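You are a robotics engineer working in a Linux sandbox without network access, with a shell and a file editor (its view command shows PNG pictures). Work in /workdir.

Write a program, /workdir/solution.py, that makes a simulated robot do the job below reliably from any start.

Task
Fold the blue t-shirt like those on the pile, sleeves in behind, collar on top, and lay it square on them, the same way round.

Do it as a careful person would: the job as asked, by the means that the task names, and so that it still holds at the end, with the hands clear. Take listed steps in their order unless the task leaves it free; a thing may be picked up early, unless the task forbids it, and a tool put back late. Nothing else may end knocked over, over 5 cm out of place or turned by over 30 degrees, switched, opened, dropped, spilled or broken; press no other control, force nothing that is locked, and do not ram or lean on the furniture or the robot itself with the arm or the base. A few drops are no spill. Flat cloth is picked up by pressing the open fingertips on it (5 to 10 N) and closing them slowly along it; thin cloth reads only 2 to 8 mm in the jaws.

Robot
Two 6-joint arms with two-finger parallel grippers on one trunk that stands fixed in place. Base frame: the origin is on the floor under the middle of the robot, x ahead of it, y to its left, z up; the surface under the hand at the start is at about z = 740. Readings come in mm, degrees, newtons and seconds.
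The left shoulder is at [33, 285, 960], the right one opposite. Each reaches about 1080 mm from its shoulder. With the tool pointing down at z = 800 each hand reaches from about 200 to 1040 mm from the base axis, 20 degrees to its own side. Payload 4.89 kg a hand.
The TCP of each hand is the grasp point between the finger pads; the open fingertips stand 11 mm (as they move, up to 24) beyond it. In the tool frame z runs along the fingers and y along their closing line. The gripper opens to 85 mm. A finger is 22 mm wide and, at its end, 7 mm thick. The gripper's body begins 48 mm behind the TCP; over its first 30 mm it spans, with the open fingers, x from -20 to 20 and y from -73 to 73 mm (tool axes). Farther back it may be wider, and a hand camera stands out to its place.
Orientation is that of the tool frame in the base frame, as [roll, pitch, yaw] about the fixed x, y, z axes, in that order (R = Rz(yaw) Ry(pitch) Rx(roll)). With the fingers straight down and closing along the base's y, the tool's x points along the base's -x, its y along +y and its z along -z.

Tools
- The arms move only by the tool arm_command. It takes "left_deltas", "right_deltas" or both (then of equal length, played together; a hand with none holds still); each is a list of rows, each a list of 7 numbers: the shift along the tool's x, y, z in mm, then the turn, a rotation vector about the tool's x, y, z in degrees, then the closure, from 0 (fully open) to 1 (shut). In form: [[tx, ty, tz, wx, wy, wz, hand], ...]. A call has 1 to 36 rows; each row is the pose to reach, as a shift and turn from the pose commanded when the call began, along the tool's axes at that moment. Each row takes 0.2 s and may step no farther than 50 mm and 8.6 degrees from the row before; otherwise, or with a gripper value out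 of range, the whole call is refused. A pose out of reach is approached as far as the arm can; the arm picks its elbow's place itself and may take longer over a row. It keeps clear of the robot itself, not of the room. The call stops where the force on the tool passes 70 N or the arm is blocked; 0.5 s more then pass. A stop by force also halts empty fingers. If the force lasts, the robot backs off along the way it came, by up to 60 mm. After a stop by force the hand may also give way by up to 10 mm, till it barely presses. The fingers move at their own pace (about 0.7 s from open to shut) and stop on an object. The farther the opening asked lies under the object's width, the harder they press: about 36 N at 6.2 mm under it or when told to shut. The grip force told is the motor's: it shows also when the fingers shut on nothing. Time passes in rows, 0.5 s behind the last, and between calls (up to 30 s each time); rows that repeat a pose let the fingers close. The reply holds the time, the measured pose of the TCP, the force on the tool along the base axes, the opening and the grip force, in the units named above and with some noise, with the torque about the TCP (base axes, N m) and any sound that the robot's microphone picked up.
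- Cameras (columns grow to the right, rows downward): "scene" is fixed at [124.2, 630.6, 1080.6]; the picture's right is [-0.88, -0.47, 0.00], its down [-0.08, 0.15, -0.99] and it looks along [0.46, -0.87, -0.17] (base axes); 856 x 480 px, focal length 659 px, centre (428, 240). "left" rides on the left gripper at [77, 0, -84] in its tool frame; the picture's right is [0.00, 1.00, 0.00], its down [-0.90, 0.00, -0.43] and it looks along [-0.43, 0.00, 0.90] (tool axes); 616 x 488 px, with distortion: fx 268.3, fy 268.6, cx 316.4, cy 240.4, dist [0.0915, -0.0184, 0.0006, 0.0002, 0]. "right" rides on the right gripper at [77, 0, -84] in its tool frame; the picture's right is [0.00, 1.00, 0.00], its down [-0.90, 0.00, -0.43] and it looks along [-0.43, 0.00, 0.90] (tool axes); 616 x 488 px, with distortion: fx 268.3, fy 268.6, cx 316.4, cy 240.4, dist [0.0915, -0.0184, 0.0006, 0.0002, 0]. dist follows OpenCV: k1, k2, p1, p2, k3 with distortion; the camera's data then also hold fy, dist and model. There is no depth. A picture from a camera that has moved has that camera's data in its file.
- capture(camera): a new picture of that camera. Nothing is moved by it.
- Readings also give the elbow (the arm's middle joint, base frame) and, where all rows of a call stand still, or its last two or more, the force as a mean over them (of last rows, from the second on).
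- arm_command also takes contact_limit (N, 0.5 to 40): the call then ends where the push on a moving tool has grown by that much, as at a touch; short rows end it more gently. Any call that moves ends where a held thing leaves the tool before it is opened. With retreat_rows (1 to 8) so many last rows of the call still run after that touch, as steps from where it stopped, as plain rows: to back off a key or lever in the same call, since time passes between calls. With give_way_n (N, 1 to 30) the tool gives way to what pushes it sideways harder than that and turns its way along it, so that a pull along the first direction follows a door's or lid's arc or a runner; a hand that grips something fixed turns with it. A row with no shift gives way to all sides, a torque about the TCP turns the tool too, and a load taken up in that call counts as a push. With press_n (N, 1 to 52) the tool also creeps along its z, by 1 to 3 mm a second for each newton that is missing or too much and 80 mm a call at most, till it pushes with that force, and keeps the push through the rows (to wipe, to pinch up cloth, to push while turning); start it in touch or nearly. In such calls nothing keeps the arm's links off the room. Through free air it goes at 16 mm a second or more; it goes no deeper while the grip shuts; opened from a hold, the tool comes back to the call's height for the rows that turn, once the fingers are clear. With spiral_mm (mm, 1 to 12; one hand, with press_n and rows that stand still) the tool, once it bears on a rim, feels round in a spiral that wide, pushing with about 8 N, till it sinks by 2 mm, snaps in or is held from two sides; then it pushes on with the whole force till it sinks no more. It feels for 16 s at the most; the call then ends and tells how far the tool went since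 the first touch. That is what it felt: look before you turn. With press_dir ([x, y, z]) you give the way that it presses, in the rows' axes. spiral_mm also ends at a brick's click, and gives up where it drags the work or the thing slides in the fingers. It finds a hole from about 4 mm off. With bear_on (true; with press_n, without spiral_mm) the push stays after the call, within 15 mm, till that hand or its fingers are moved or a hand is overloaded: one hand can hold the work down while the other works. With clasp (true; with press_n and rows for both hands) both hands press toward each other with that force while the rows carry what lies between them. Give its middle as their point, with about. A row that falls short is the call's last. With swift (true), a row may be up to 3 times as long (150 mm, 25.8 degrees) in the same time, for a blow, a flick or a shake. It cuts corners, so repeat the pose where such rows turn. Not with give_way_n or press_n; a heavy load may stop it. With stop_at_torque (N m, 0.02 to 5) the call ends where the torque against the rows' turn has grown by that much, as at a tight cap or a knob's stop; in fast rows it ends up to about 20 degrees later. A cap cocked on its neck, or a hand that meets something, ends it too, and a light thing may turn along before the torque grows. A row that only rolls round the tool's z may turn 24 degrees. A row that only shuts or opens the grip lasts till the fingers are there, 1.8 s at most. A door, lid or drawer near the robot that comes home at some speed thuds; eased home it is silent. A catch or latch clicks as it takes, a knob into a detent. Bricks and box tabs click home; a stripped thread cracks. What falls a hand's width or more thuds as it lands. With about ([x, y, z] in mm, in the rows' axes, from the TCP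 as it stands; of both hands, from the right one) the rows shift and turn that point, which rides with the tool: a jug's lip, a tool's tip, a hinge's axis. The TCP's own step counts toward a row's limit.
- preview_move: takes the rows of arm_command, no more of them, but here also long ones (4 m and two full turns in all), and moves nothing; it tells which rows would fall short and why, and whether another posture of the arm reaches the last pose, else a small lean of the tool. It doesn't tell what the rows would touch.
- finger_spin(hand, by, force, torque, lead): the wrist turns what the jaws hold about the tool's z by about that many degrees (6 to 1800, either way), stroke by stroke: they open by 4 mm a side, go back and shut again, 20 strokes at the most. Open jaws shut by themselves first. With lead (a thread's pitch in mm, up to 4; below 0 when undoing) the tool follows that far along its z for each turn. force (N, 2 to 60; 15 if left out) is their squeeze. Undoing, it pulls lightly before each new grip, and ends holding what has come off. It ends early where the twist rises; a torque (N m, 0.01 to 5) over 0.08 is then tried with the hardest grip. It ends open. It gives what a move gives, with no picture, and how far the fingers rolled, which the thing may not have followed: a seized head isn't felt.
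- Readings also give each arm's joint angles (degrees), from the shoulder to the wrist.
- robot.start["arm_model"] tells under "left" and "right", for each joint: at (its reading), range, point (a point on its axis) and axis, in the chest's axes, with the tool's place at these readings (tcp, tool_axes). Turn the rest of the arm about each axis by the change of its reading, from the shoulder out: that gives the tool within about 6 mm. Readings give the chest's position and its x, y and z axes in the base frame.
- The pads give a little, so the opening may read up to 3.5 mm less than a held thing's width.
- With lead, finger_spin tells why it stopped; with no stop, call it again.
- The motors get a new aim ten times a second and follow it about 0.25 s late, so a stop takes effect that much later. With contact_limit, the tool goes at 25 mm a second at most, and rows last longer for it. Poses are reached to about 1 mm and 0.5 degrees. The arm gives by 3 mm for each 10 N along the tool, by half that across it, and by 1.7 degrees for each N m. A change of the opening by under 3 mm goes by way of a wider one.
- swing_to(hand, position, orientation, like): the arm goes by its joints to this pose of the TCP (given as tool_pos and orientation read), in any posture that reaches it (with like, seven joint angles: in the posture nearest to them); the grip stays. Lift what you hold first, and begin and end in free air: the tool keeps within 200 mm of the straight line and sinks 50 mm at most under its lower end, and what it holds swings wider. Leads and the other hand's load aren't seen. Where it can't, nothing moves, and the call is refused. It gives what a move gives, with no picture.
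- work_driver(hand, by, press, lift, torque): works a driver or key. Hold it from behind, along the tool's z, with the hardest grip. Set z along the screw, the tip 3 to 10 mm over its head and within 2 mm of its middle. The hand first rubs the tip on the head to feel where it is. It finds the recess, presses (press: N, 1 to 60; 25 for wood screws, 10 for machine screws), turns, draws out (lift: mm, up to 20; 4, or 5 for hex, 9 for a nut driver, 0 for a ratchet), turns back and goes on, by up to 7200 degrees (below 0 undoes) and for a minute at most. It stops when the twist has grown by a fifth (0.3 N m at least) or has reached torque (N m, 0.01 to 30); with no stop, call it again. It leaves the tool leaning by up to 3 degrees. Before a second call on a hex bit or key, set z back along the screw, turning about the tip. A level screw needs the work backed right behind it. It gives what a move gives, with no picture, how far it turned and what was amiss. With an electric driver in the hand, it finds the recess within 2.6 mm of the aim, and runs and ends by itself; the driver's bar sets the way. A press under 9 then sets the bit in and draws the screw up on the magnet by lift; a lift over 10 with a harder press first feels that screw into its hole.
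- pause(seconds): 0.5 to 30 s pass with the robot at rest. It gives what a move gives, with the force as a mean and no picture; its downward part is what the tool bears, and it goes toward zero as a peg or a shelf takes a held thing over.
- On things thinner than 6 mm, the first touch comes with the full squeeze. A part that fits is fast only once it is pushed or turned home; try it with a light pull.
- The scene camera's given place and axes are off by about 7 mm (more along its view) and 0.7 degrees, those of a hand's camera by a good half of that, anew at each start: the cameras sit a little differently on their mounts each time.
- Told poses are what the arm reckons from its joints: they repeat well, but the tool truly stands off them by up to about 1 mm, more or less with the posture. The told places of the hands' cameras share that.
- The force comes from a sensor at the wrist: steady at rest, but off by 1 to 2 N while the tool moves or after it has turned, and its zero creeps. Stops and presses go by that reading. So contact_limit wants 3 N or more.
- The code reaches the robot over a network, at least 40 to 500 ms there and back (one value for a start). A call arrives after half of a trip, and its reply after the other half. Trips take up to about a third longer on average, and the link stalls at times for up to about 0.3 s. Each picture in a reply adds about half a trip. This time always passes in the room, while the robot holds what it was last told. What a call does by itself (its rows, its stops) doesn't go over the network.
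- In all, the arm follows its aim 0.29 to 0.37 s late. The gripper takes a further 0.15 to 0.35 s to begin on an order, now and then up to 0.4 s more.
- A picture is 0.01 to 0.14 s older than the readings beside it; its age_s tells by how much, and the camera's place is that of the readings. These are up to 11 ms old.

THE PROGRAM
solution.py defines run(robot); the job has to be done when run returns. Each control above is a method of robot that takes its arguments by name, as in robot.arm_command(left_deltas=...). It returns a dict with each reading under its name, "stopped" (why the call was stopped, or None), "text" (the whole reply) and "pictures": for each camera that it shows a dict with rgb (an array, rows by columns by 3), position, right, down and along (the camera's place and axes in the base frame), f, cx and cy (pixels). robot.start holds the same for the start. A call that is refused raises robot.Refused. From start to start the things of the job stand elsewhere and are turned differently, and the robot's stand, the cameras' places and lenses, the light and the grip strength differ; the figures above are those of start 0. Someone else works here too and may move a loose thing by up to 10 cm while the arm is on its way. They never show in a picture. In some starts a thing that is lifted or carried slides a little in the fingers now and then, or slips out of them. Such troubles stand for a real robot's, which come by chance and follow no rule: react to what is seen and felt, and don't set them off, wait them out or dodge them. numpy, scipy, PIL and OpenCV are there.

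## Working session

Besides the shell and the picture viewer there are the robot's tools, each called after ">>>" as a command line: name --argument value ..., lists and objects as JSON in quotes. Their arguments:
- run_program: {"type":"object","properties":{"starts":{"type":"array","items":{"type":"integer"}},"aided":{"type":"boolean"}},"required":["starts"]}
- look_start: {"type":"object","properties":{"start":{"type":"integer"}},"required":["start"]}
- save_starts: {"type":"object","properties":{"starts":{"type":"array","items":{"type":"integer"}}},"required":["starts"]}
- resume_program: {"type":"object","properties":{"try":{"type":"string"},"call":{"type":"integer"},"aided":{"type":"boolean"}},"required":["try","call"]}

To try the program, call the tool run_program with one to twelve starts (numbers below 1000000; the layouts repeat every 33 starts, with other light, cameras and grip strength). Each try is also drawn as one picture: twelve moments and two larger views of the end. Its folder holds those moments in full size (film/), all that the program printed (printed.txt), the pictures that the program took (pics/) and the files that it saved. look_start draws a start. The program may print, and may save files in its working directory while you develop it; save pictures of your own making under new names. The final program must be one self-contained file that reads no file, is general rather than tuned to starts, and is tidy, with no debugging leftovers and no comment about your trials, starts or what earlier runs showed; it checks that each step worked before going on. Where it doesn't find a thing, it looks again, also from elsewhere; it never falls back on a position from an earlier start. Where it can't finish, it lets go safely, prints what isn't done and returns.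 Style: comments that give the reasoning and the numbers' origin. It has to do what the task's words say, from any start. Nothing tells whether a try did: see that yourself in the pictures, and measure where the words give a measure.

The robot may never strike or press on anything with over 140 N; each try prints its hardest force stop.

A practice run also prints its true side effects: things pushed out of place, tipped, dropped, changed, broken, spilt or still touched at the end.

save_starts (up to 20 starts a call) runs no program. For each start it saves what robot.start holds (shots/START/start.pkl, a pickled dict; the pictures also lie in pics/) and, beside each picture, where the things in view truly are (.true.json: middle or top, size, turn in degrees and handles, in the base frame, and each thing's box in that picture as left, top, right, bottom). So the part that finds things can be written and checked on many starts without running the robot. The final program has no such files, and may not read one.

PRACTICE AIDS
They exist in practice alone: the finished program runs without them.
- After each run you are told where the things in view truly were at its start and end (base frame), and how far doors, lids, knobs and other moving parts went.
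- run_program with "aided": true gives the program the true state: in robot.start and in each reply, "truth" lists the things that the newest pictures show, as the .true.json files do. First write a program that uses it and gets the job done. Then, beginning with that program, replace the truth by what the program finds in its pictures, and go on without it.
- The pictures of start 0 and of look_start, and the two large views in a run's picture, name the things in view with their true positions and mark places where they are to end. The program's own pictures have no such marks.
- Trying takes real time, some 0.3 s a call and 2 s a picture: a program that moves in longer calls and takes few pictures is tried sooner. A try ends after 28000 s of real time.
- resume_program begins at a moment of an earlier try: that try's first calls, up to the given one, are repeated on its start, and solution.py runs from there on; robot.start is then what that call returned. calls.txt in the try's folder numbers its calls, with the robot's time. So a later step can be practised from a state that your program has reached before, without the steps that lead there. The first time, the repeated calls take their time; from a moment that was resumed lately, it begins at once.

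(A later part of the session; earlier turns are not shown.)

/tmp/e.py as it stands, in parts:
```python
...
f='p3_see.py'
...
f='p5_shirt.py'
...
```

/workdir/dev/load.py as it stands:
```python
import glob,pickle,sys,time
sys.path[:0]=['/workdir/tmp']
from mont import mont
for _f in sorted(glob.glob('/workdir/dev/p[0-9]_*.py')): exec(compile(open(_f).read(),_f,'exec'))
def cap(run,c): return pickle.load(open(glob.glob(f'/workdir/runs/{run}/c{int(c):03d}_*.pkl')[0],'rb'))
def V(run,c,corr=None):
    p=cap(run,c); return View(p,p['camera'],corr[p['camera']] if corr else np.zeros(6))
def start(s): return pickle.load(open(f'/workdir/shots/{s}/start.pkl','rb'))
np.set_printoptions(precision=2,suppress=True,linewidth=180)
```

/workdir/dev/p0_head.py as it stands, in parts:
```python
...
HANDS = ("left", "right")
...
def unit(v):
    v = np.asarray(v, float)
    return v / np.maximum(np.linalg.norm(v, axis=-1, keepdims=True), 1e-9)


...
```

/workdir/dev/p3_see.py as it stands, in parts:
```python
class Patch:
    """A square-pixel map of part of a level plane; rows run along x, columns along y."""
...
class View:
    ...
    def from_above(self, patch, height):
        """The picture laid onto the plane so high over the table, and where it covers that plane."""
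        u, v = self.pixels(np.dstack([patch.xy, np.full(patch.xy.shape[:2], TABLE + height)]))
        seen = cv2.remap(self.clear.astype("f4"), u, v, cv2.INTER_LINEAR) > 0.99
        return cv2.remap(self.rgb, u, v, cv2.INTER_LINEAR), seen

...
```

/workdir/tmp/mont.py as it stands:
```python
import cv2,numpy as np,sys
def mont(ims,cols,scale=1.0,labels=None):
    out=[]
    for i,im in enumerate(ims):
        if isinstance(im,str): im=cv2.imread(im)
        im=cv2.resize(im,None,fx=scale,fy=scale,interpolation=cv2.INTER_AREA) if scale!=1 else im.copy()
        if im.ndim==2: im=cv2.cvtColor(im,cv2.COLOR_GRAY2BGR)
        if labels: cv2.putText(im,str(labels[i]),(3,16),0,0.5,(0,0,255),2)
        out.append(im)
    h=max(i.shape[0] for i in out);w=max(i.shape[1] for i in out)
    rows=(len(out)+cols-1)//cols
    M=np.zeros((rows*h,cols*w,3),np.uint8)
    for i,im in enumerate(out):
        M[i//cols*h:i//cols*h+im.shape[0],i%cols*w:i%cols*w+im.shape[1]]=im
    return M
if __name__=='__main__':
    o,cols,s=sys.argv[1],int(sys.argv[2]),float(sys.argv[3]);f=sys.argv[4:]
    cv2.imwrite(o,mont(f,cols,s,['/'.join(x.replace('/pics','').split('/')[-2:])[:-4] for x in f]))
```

View /workdir/tmp/a.png

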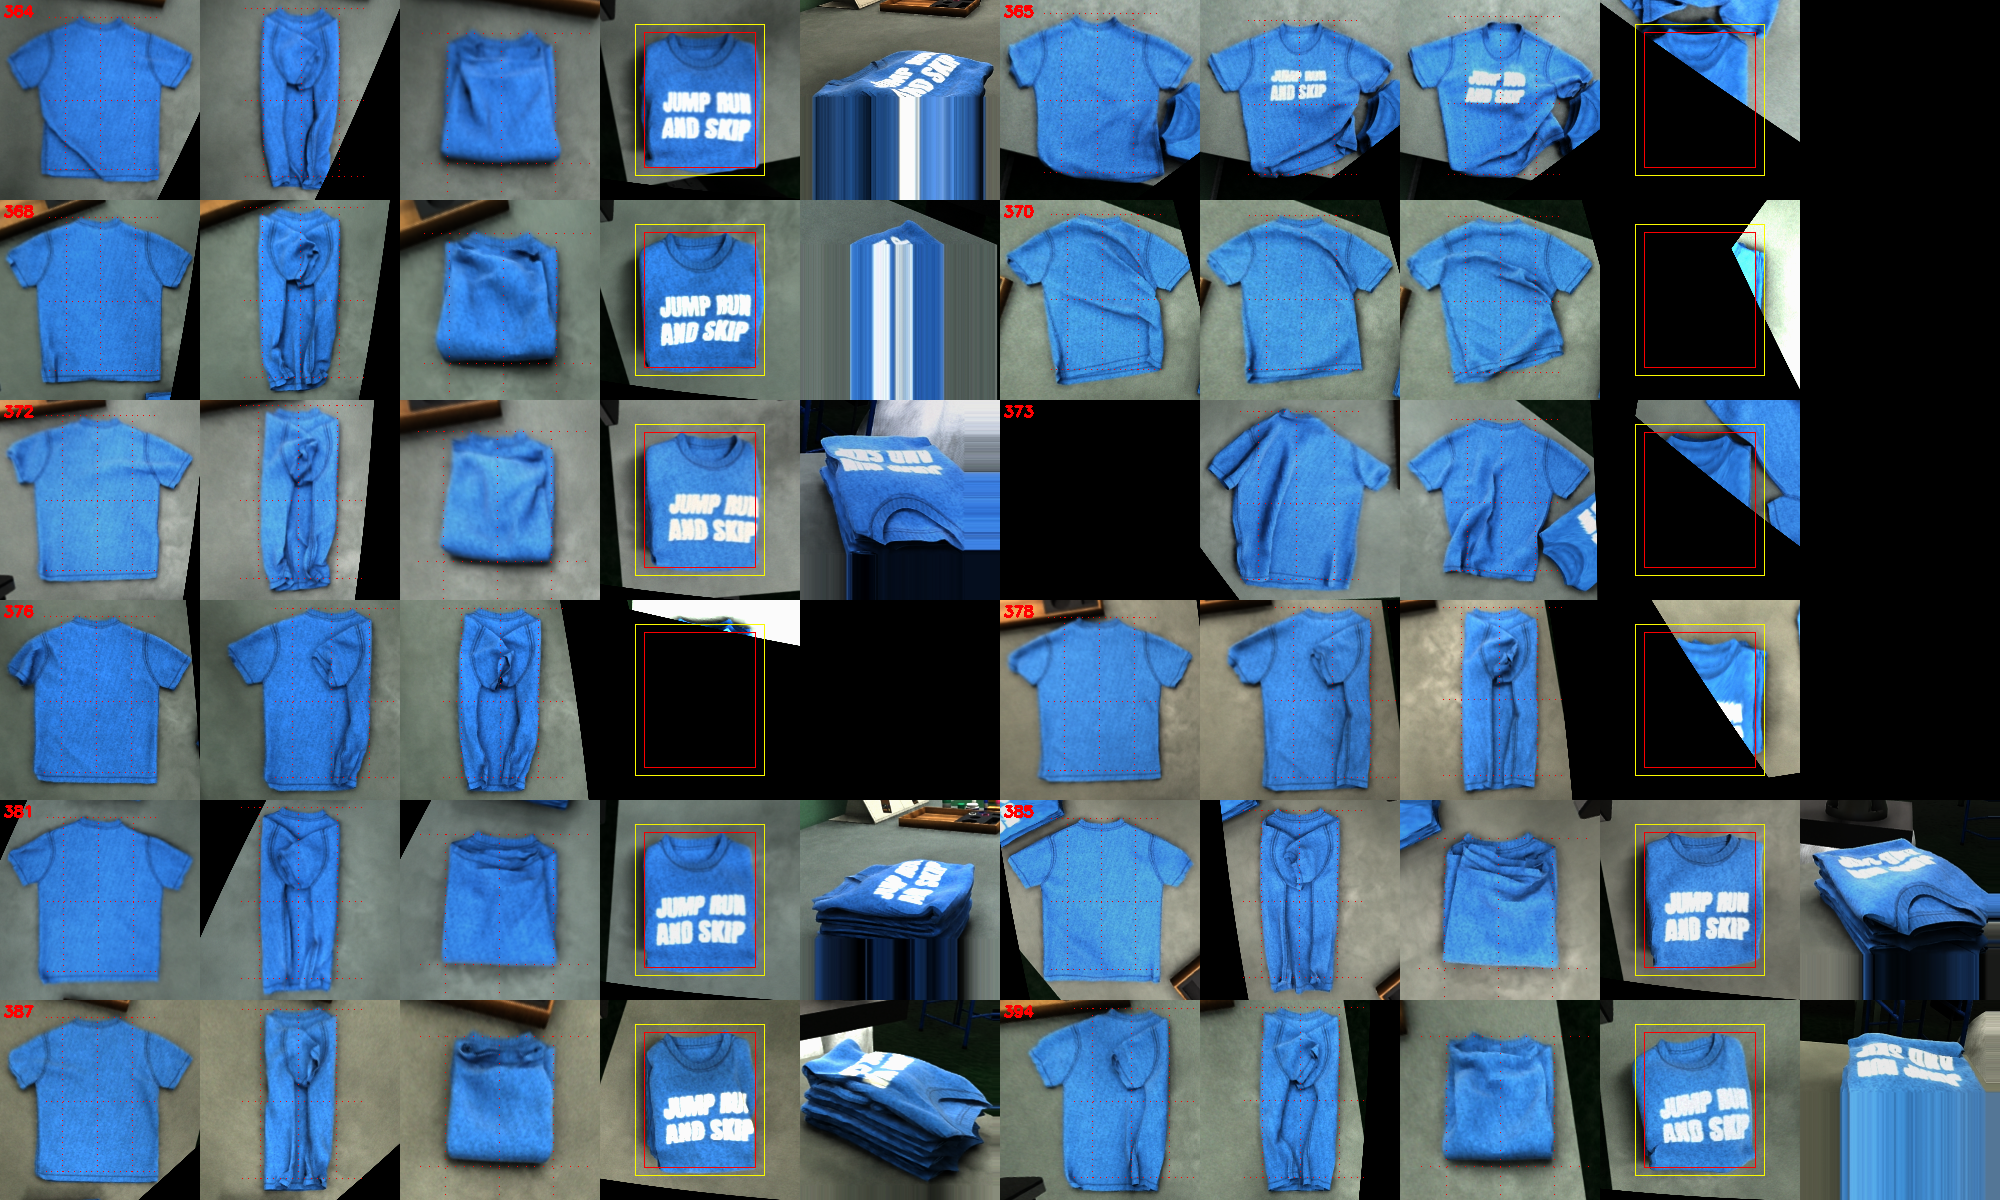

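```bash
cd /workdir/runs; c() { grep -v -E "capture|^--" | sed -E 's/ w=[0-9]+//; s/.press_dir[^}]*//' | cut -c1-290; }; grep -B5 -A3 "stopped" 031_start364/log.txt | c | grep -B5 -A3 -E "passe|limit of|70|block" | head -14; for s in 376 378 373; do echo $s; tac 031_start$s/log.txt | sed '/^#hold/q' | tac | c | head -12; done
```

```text
40 arm_c 5  t=88.7 |L p 470 37 764 f 2.6 1.9 1.5 g 43.5 |R p 736 66 766 f 0.0 0.7 2.7 g 44.8
41 arm_c 6 {'press_n': 7.4, } t=90.7 |L p 470 37 764 f 2.3 1.4 1.7 g 43.5 |R p 736 46 767 f 0.6 3.3 6.8 g 3.2
42 arm_c 6 {'press_n': 7.9, } t=92.7 |L p 485 22 766 f -0.2 2.7 8.8 g 3.5 |R p 735 45 767 f 1.4 3.0 7.0 g 3.2
#width [3.5, 3.2]
43 arm_c 18  t=97.4 |L p 298 -154 1240 f 0.9 0.7 0.5 g 3.5 |R p 406 -380 1242 f -0.1 0.5 3.1 g 3.2
--
45 arm_c 19  t=104.9 |L p 741 90 771 f -0.1 -1.2 -0.3 g 3.5 |R p 880 -180 773 f -0.8 1.2 0.7 g 3.2
46 arm_c 3  t=106.3 |L p 755 96 771 f 0.0 -0.5 -0.2 g 30.4 |R p 893 -174 774 f -1.0 -0.4 0.5 g 29.6
#hold fold_side 0.8 ways r0,l0 [('down', [[469, 43, 740, -81, 0, 0], [429, -272, 740, 99, 0, 0]]), ('laid', [[576, 53, 752, -52, 0, 0], [684, -220, 752, 128, 0, 0]])]
86 arm_c 14  t=198.3 |L p 469 43 853 f -2.7 -1.1 -0.7 g 44.0 |R p 427 -271 854 f 2.5 2.5 -11.5 g 44.0
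87 pause 0 {'seconds': 0.5} t=199.4 |L p 469 43 853 f -2.5 -0.9 -0.6 g 44.0 |R p 428 -271 854 f 2.0 1.6 -11.6 g 44.0
88 arm_c 5  t=201.2 |L p 470 43 764 f -2.2 -1.2 -0.7 g 44.0 |R p 429 -273 765 f 2.5 1.4 -11.3 g 44.0
89 arm_c 6 {'press_n': 1.0, } t=203.5 |L p 471 43 764 f -2.4 -0.7 -0.7 g 44.0 |R p 452 -268 766 f 1.8 0.8 -10.1 g 3.2 stops so far: 1, the hardest at 70 N stopped in row 6 (right hand): the force on the tool passed its limit at 70 N (the readings are from after the stop); the commanded pos
90 arm_c 6 {'press_n': 6.4, } t=205.6 |L p 492 46 766 f -4.9 -1.5 5.0 g 3.5 |R p 452 -268 766 f 2.5 1.1 -9.0 g 3.2 stops so far: 1, the hardest at 70 N
376
#hold fold_hem 15.3 ways r12,l0 [('down', [[726, 152, 748, -19, 27, -20], [827, 116, 747, 173, 19, -12]]), ('laid', [[604, -200, 762, -19, 11, -4], [710, -236, 762, 173, -12, 1]])]
99 arm_c 24  t=221.7 |L p 728 140 910 f -1.6 0.6 0.4 g 44.5 |R p 813 55 911 f -0.1 0.1 2.5 g 44.8
100 arm_c 8  t=224.1 |L p 715 160 852 f -1.1 0.4 0.8 g 44.5 |R p 820 122 854 f -0.2 0.2 1.7 g 44.8
101 pause 0 {'seconds': 0.5} t=225.2 |L p 715 160 852 f -1.0 0.5 0.8 g 44.5 |R p 821 122 854 f -0.5 0.3 1.3 g 44.8
102 arm_c 5  t=227.0 |L p 715 160 769 f -2.3 0.1 2.4 g 44.5 |R p 819 120 769 f 0.1 0.5 1.8 g 44.8
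103 arm_c 6 {'press_n': 8.3, } t=229.0 |L p 715 161 769 f -2.1 -0.2 1.9 g 44.5 |R p 816 100 767 f -0.3 3.1 7.5 g 2.8
104 arm_c 6 {'press_n': 7.8, } t=230.9 |L p 708 141 767 f -1.3 2.2 5.4 g 1.5 |R p 816 100 767 f 0.2 2.9 7.2 g 2.8
105 arm_c 7  t=233.2 |L p 712 153 768 f -2.5 0.5 5.1 g 44.0 |R p 816 100 767 f -0.7 3.0 7.1 g 2.8
106 arm_c 6 {'press_n': 9.8, } t=235.9 |L p 706 133 767 f 0.6 3.1 6.2 g 1.5 |R p 816 100 767 f -0.6 2.2 6.9 g 2.8
107 arm_c 7  t=238.0 |L p 710 147 768 f -1.9 1.2 6.6 g 44.8 |R p 816 100 767 f -1.0 1.7 6.9 g 2.8
108 arm_c 6 {'press_n': 10.8, } t=240.0 |L p 703 128 767 f 0.4 4.3 7.9 g 1.5 |R p 816 100 767 f -0.7 2.2 7.5 g 2.8
#! the cloth could not be pinched
378
#hold fold_hem 24.3 ways r36,l0 [('down', [[675, 264, 750, -10, 38, -16], [792, 249, 747, 26, 26, 2]]), ('laid', [[614, -100, 762, -18, 11, -4], [741, -131, 762, 18, -4, 11]])]
120 arm_c 15  t=272.4 |L p 660 270 849 f 1.0 1.5 -1.2 g 44.6 |R p 780 250 854 f -1.4 -0.6 0.6 g 44.6
121 pause 0 {'seconds': 0.5} t=273.4 |L p 660 270 849 f 0.7 1.6 -1.2 g 44.6 |R p 780 250 854 f -1.1 -0.6 0.7 g 44.6
122 arm_c 5  t=275.3 |L p 661 270 768 f 0.5 1.6 -0.2 g 44.6 |R p 781 248 769 f -0.2 -0.8 0.6 g 44.6
123 arm_c 6 {'press_n': 7.7, } t=277.1 |L p 661 270 768 f 1.3 2.3 -0.3 g 44.6 |R p 790 229 768 f -1.7 1.0 6.4 g 5.6
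124 arm_c 6 {'press_n': 5.8, } t=279.0 |L p 658 250 766 f 1.8 5.9 6.8 g 1.7 |R p 790 229 768 f -1.4 1.2 6.0 g 5.6
125 arm_c 7  t=281.0 |L p 660 262 768 f 0.1 1.5 3.8 g 44.9 |R p 790 229 768 f -2.3 0.5 6.7 g 5.6
126 arm_c 6 {'press_n': 7.8, } t=282.9 |L p 656 242 766 f 1.4 5.9 6.8 g 0.0 |R p 790 229 768 f -2.2 1.0 6.4 g 5.6
127 arm_c 7  t=284.9 |L p 658 255 768 f 0.1 2.1 5.1 g 43.9 |R p 790 229 768 f -1.5 1.2 6.6 g 5.6
128 arm_c 6 {'press_n': 8.8, } t=286.7 |L p 655 235 766 f 1.4 6.0 5.9 g 1.7 |R p 790 229 768 f -1.8 0.9 7.2 g 5.6
#! the cloth could not be pinched
129 arm_c 7  t=288.8 |L p 660 270 794 f 0.6 2.2 -0.9 g 1.7 |R p 782 246 800 f -1.1 -0.8 0.7 g 3.6
373
#hold lay_by_side 6.6 ways r24,l0 [('down', [[736, 209, 740, 37, 0, 0], [546, -20, 743, -74, -3, 12]]), ('laid', [[968, 131, 750, 85, 12, -1], [1006, -190, 751, -26, 16, 6]])]
59 arm_c 15  t=171.2 |L p 735 210 854 f -0.1 0.2 3.9 g 44.0 |R p 546 -23 854 f -1.1 -0.1 0.1 g 44.4
60 pause 0 {'seconds': 0.5} t=172.6 |L p 735 209 854 f 0.0 0.3 3.5 g 44.0 |R p 546 -23 854 f -0.7 0.4 -0.2 g 44.4
61 arm_c 5  t=174.5 |L p 736 208 765 f 0.0 0.3 4.4 g 44.0 |R p 548 -25 766 f -0.1 0.4 0.6 g 44.4
62 arm_c 6 {'press_n': 6.8, } t=176.6 |L p 736 208 765 f 0.8 0.3 3.8 g 44.0 |R p 568 -19 766 f 0.1 0.5 0.5 g 0.0
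63 arm_c 7  t=178.9 |L p 736 208 765 f 0.4 0.1 4.1 g 44.0 |R p 554 -23 766 f 0.0 0.6 0.8 g 44.0
64 arm_c 6 {'press_n': 8.8, } t=181.1 |L p 736 208 765 f 0.4 0.3 3.6 g 44.0 |R p 575 -17 767 f -2.3 0.9 4.0 g 0.0
65 arm_c 7  t=183.4 |L p 736 208 765 f 0.3 -0.3 3.6 g 44.0 |R p 562 -21 766 f 0.6 0.4 0.4 g 44.0
66 arm_c 6 {'press_n': 9.8, } t=185.5 |L p 736 208 765 f 0.6 0.2 3.6 g 44.0 |R p 582 -14 767 f -3.6 -0.3 7.9 g 0.0
#! the cloth could not be pinched
67 arm_c 7  t=187.9 |L p 736 210 803 f 0.1 0.2 3.8 g 44.0 |R p 546 -26 800 f -0.7 -0.5 0.7 g 0.0
68 arm_c 2  t=189.8 |L p 736 210 803 f 0.5 0.0 3.3 g 44.0 |R p 546 -26 800 f 0.0 -0.2 0.5 g 44.0
```

```bash
cd /workdir/tmp; cat > holdpic.py <<'E'
"""holdpic.py px cols half run_startN:k ...: k-th hold's jaws on the look before it (base axes)"""
exec(open('/workdir/dev/load.py').read())
px,cols,half=map(int,sys.argv[1:4]); ims=[];L=[]
for a in sys.argv[4:]:
    r,k=a.split(':'); d=f'/workdir/runs/{r}/'; corr=pickle.load(open(d+'corr.pk','rb')); f=sorted(glob.glob(d+'h*.pk'))[int(k)]; n=int(f[-6:-3]); h=pickle.load(open(f,'rb'))
    g=[x for x in sorted(glob.glob(d+'s[0-9]*.pk')) if int(x[-6:-3])<=n][-1]; s=pickle.load(open(g,'rb')); P=np.array(h['pts'][0][1]); p=Patch(P[:,:2].mean(0),half,2*half/px)
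    im=V(r,int(g[-6:-3])-1,corr).from_above(p,6)[0].copy(); q=lambda xy:tuple(np.rint((xy-p.origin)/p.step).astype(int)[::-1])
    for o in s['outline']: cv2.circle(im,q(o),0,(255,255,0))
    for pose,hd in zip(P,HANDS):
        w=h['shifts'][hd][:2]; t=11*unit([-w[1],w[0]])
        for e in(1,-1): cv2.line(im,q(pose[:2]+e*w-t),q(pose[:2]+e*w+t),(255,0,0),2)
    ims.append(im[:px,:px][::-1,::-1,::-1].copy()); L.append(a[9:])
cv2.imwrite('a.png',mont(ims,cols,1,L))
E
rm -f a.png; python3 holdpic.py 400 4 240 031_start376:-1 031_start378:-1 031_start373:-1 031_start373:-2 031_start372:-4 031_start372:-3 031_start387:-4 031_start387:-3;  cd ../runs; grep -A12 "^#hold lay_by" 031_start370/log.txt 031_start373/log.txt -h | grep -v -E "pause|capture|^--|press_n" | sed -E 's/ w=[0-9]+//; s/.press_dir[^}]*//; s/ f [-0-9. ]+ g / g /g' | grep -E "^#hold|contact" | cut -c1-200; grep -h "^#shirt" 031_start{372,387}/log.txt | cut -c1-220
```

```text
#hold lay_by_side 6.8 ways r24,l0 [('down', [[649, 135, 741, 18, 4, 1], [862, 82, 743, -3, 12, -1]]), ('laid', [[938, 74, 751, -60, 16, -4], [920, -250, 750, -81, 12, 2]])]
47 arm_c 15 {'contact_limit': 3} t=119.7 |L p 429 67 1240 g 2.8 |R p 413 -170 1244 g 2.5 stopped in row 6 (right hand): the force on the tool changed by as much as was asked; the commanded pose now li
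#hold lay_by_side 3.0 ways r0,l0 [('down', [[683, 97, 740, 29, 0, 0], [512, -157, 740, 74, 0, 0]]), ('laid', [[938, 74, 750, 59, 10, -6], [920, -250, 750, 104, 12, 3]])]
61 arm_c 8 {'contact_limit': 3} t=159.1 |L p 432 119 1238 g 2.5 |R p 410 -224 1244 g 1.9
#hold lay_by_side 3.0 ways r0,l0 [('down', [[688, 175, 740, 23, 0, 0], [466, -66, 740, 68, 0, 0]]), ('laid', [[938, 74, 750, 62, 11, -6], [920, -250, 750, 107, 11, 4]])]
81 arm_c 8 {'contact_limit': 3} t=200.5 |L p 432 119 1239 g 2.5 |R p 408 -223 1244 g 2.8
#hold lay_by_side 2.9 ways r0,l0 [('down', [[700, 166, 740, 21, 0, 0], [519, -42, 740, 66, 0, 0]]), ('laid', [[938, 74, 750, 58, 10, -6], [920, -250, 750, 103, 12, 3]])]
95 arm_c 10 {'contact_limit': 3} t=236.9 |L p 432 119 1239 g 2.5 |R p 410 -224 1244 g 2.5
#hold lay_by_side 3.0 ways r0,l0 [('down', [[686, 161, 740, 26, 0, 0], [472, -101, 740, 71, 0, 0]]), ('laid', [[938, 74, 750, 62, 11, -6], [920, -250, 750, 107, 12, 3]])]
115 arm_c 8 {'contact_limit': 3} t=277.1 |L p 432 118 1239 g 2.5 |R p 408 -225 1243 g 2.5
#hold lay_by_side 6.1 ways r-12,l24 [('down', [[960, 95, 743, -45, 11, -11], [933, -249, 740, 54, 0, 0]]), ('laid', [[938, 74, 750, -43, 9, -8], [920, -250, 748, 56, 0, 0]])]
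132 arm_c 8 {'contact_limit': 3} t=316.0 |L p 433 118 1239 g 1.6 |R p 408 -224 1243 g 3.1
#hold lay_by_side 29.0 ways r36,l60 [('down', [[668, -167, 745, -33, 24, -15], [795, 92, 743, 78, 2, 12]]), ('laid', [[968, 131, 750, -176, 12, 1], [1006, -190, 752, -65, 22, 10]])]
47 arm_c 9 {'contact_limit': 3} t=142.2 |L p 462 88 1242 g 1.6 |R p 498 -254 1246 g 1.6
#hold lay_by_side 6.6 ways r24,l0 [('down', [[736, 209, 740, 37, 0, 0], [546, -20, 743, -74, -3, 12]]), ('laid', [[968, 131, 750, 85, 12, -1], [1006, -190, 751, -26, 16, 6]])]
#shirt 23 [545, -16] 174.6 spread 0.228 misfit 39.1 flaw 295 False L [143, 181, 197] W [[-14, 143], [-52, 160], [17, 159]]
#shirt 37 [939, -96] 12.4 spread 0.803 misfit 20.1 flaw 80 False L [428, 424, 419] W [[-97, 102], [-196, 169], [-203, 152], [-142, 157], [-133, 140]]
#shirt 51 [743, -373] 261.8 spread 0.987 misfit 4.8 flaw 20 False L [429, 431, 433] W [[-166, 191], [-245, 225], [-203, 166], [-156, 161], [-159, 154]]
#shirt 69 [740, -373] 261.6 spread 0.738 misfit 0.0 flaw 156 False L [424, 430, 433] W [[-96, 187], [-94, 229], [-90, 166], [-88, 159], [-71, 154]]
#shirt 81 [730, -373] 260.5 spread 0.476 misfit 0.0 flaw 169 False L [426, 432, 434] W [[-95, 76], [-94, 80], [-91, 84], [-88, 85], [-69, 80]]
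#shirt 95 [729, -370] 259.9 spread 0.247 misfit 0.0 flaw 233 False L [227, 226, 220] W [[-94, 74], [-96, 80], [-95, 87]]
#shirt 23 [338, -123] 186.0 spread 0.230 misfit 38.4 flaw 299 False L [73, 177, 202] W [[-47, 157], [-30, 161], [18, 154]]
#shirt 37 [853, -286] -0.3 spread 0.811 misfit 18.2 flaw 88 False L [430, 430, 429] W [[-98, 90], [-205, 158], [-198, 157], [-148, 150], [-128, 148]]
#shirt 53 [603, -530] 283.5 spread 1.004 misfit 3.7 flaw 22 False L [433, 435, 436] W [[-171, 183], [-248, 228], [-205, 167], [-159, 160], [-156, 159]]
#shirt 70 [589, -518] 283.8 spread 1.009 misfit 3.5 flaw 17 False L [434, 434, 433] W [[-183, 175], [-246, 234], [-200, 198], [-160, 158], [-159, 163]]
#shirt 89 [591, -517] 284.4 spread 0.740 misfit 0.0 flaw 162 False L [432, 437, 433] W [[-89, 176], [-87, 233], [-85, 198], [-83, 158], [-73, 161]]
#shirt 104 [591, -515] 284.5 spread 0.478 misfit 0.0 flaw 169 False L [432, 437, 435] W [[-89, 82], [-87, 81], [-85, 75], [-82, 82], [-73, 82]]
#shirt 116 [591, -516] 283.9 spread 0.245 misfit 0.0 flaw 235 False L [218, 217, 214] W [[-90, 82], [-88, 86], [-82, 90]]
```

View /workdir/tmp/a.png

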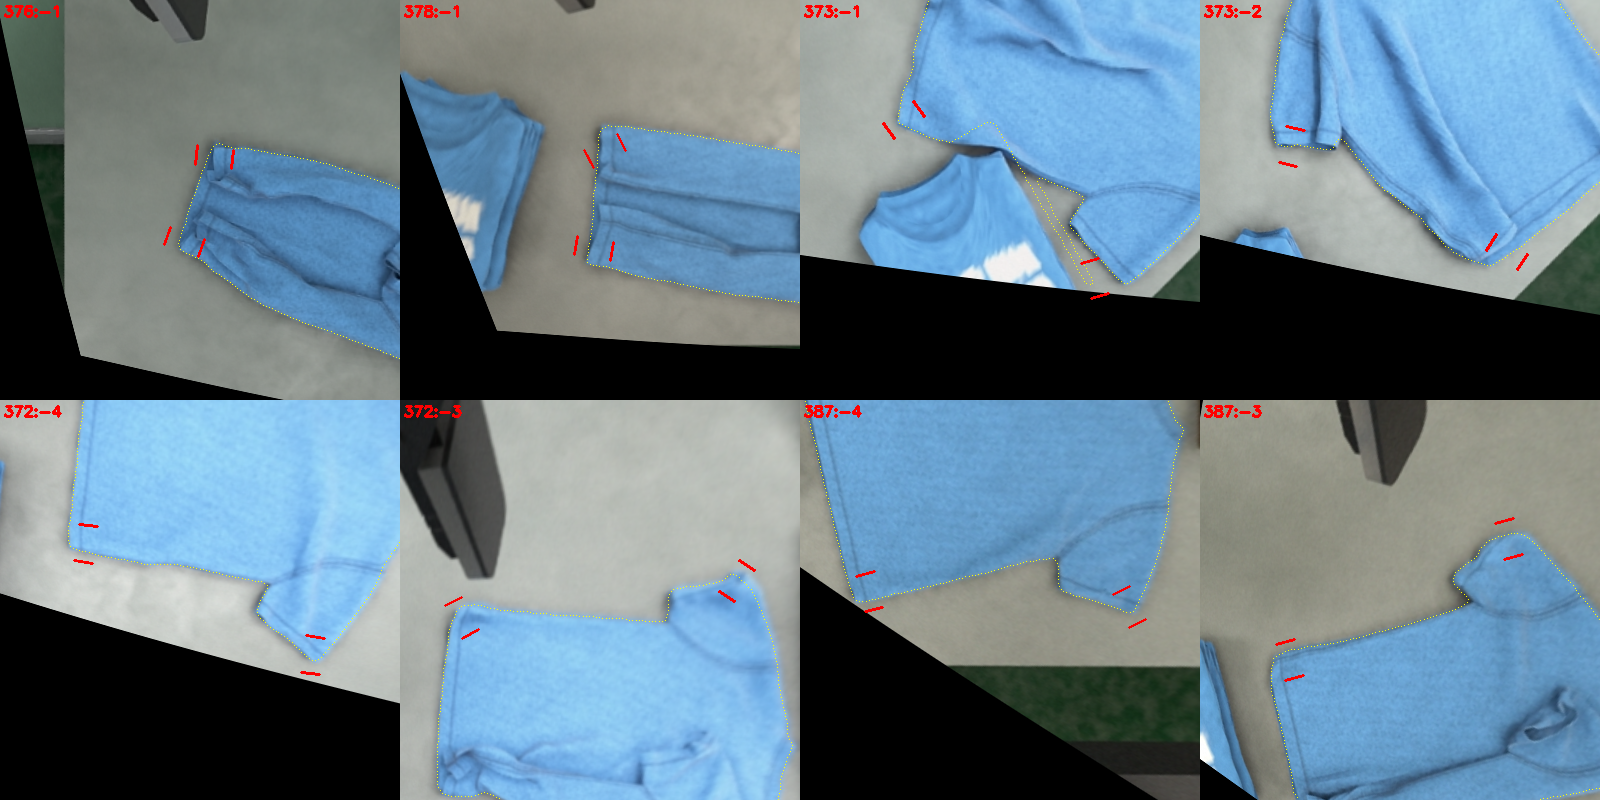

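```bash
cd /workdir/tmp; rm -f a.png; python3 holdpic.py 400 3 420 031_start370:2 031_start370:3 031_start370:4 031_start370:5 031_start370:6 031_start365:2; cat maps.py | head -20
```

```text
"""maps.py layouts...: draw table, pile, heap"""
import sys,os; sys.path[:0]=['/workdir','/workdir/dev','/workdir/tmp']
import solution as S,numpy as np,pickle
from solution import *
from mont import mont
ims=[];L=[]; k=7.
for n in map(int,sys.argv[1:]):
    M=pickle.load(open(f'/workdir/tmp/maps/{n}.pkl','rb')); mp=Patch(M['c'],800,4.); p=Folded.__new__(Folded); vars(p).update(M['pile']); p.axes=Axes(*p.axes)
    xy=np.stack(np.meshgrid(np.arange(1300,0,-k),np.arange(900,-900,-k),indexing='ij'),-1); px=lambda q:np.rint(np.stack([(900-q[...,1])/k,(1300-q[...,0])/k],-1)).astype('i4')
    im=np.dstack([mp.sample(M['top'],xy)*150+50]*3).astype('u1').copy()
    cv2.polylines(im,[px(p.corners())],True,(255,0,0),2); cv2.line(im,px(p.axes.origin),px(p.axes.world((0,-115))),(255,0,0),2)
    cv2.polylines(im,[px(M['heap'])],True,(0,140,0),1)
    for y in(420,-420):
        for r in(10,1060): cv2.circle(im,px(np.array([60,y])),int(r//k),(0,200,200) if y>0 else (200,0,200),1)
    ims.append(im);L.append(str(n))
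cv2.imwrite('/workdir/tmp/a.png',mont(ims,7,1,L))
```

View /workdir/tmp/a.png

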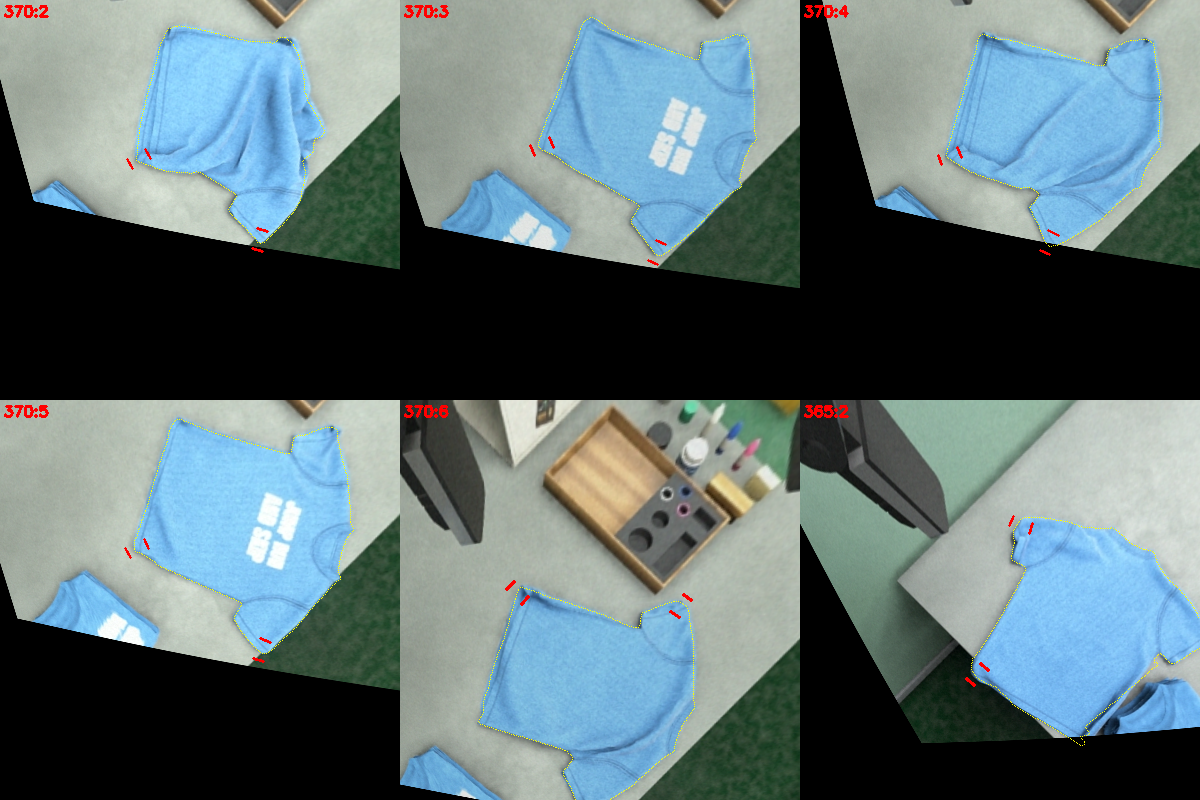

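View /workdir/runs/031_start370/film.png

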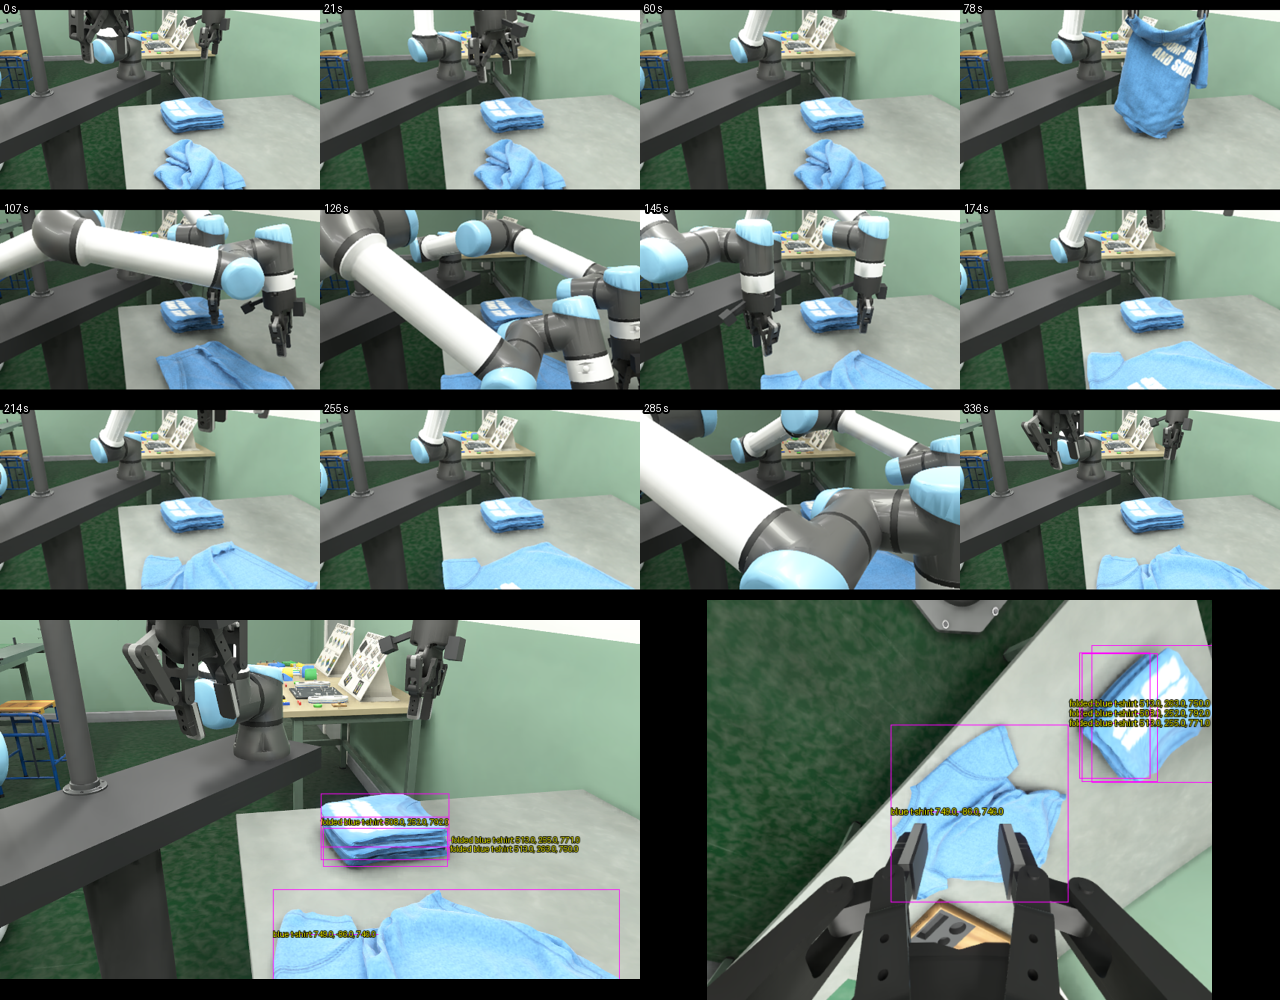

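```bash
cd /workdir/tmp; rm -f a.png; sed -i 's/k=7\./k=4./; s/mont(ims,7/mont(ims,3/' maps.py; python3 maps.py 2 7 10 22 29 31
```

```text
(no output)
```

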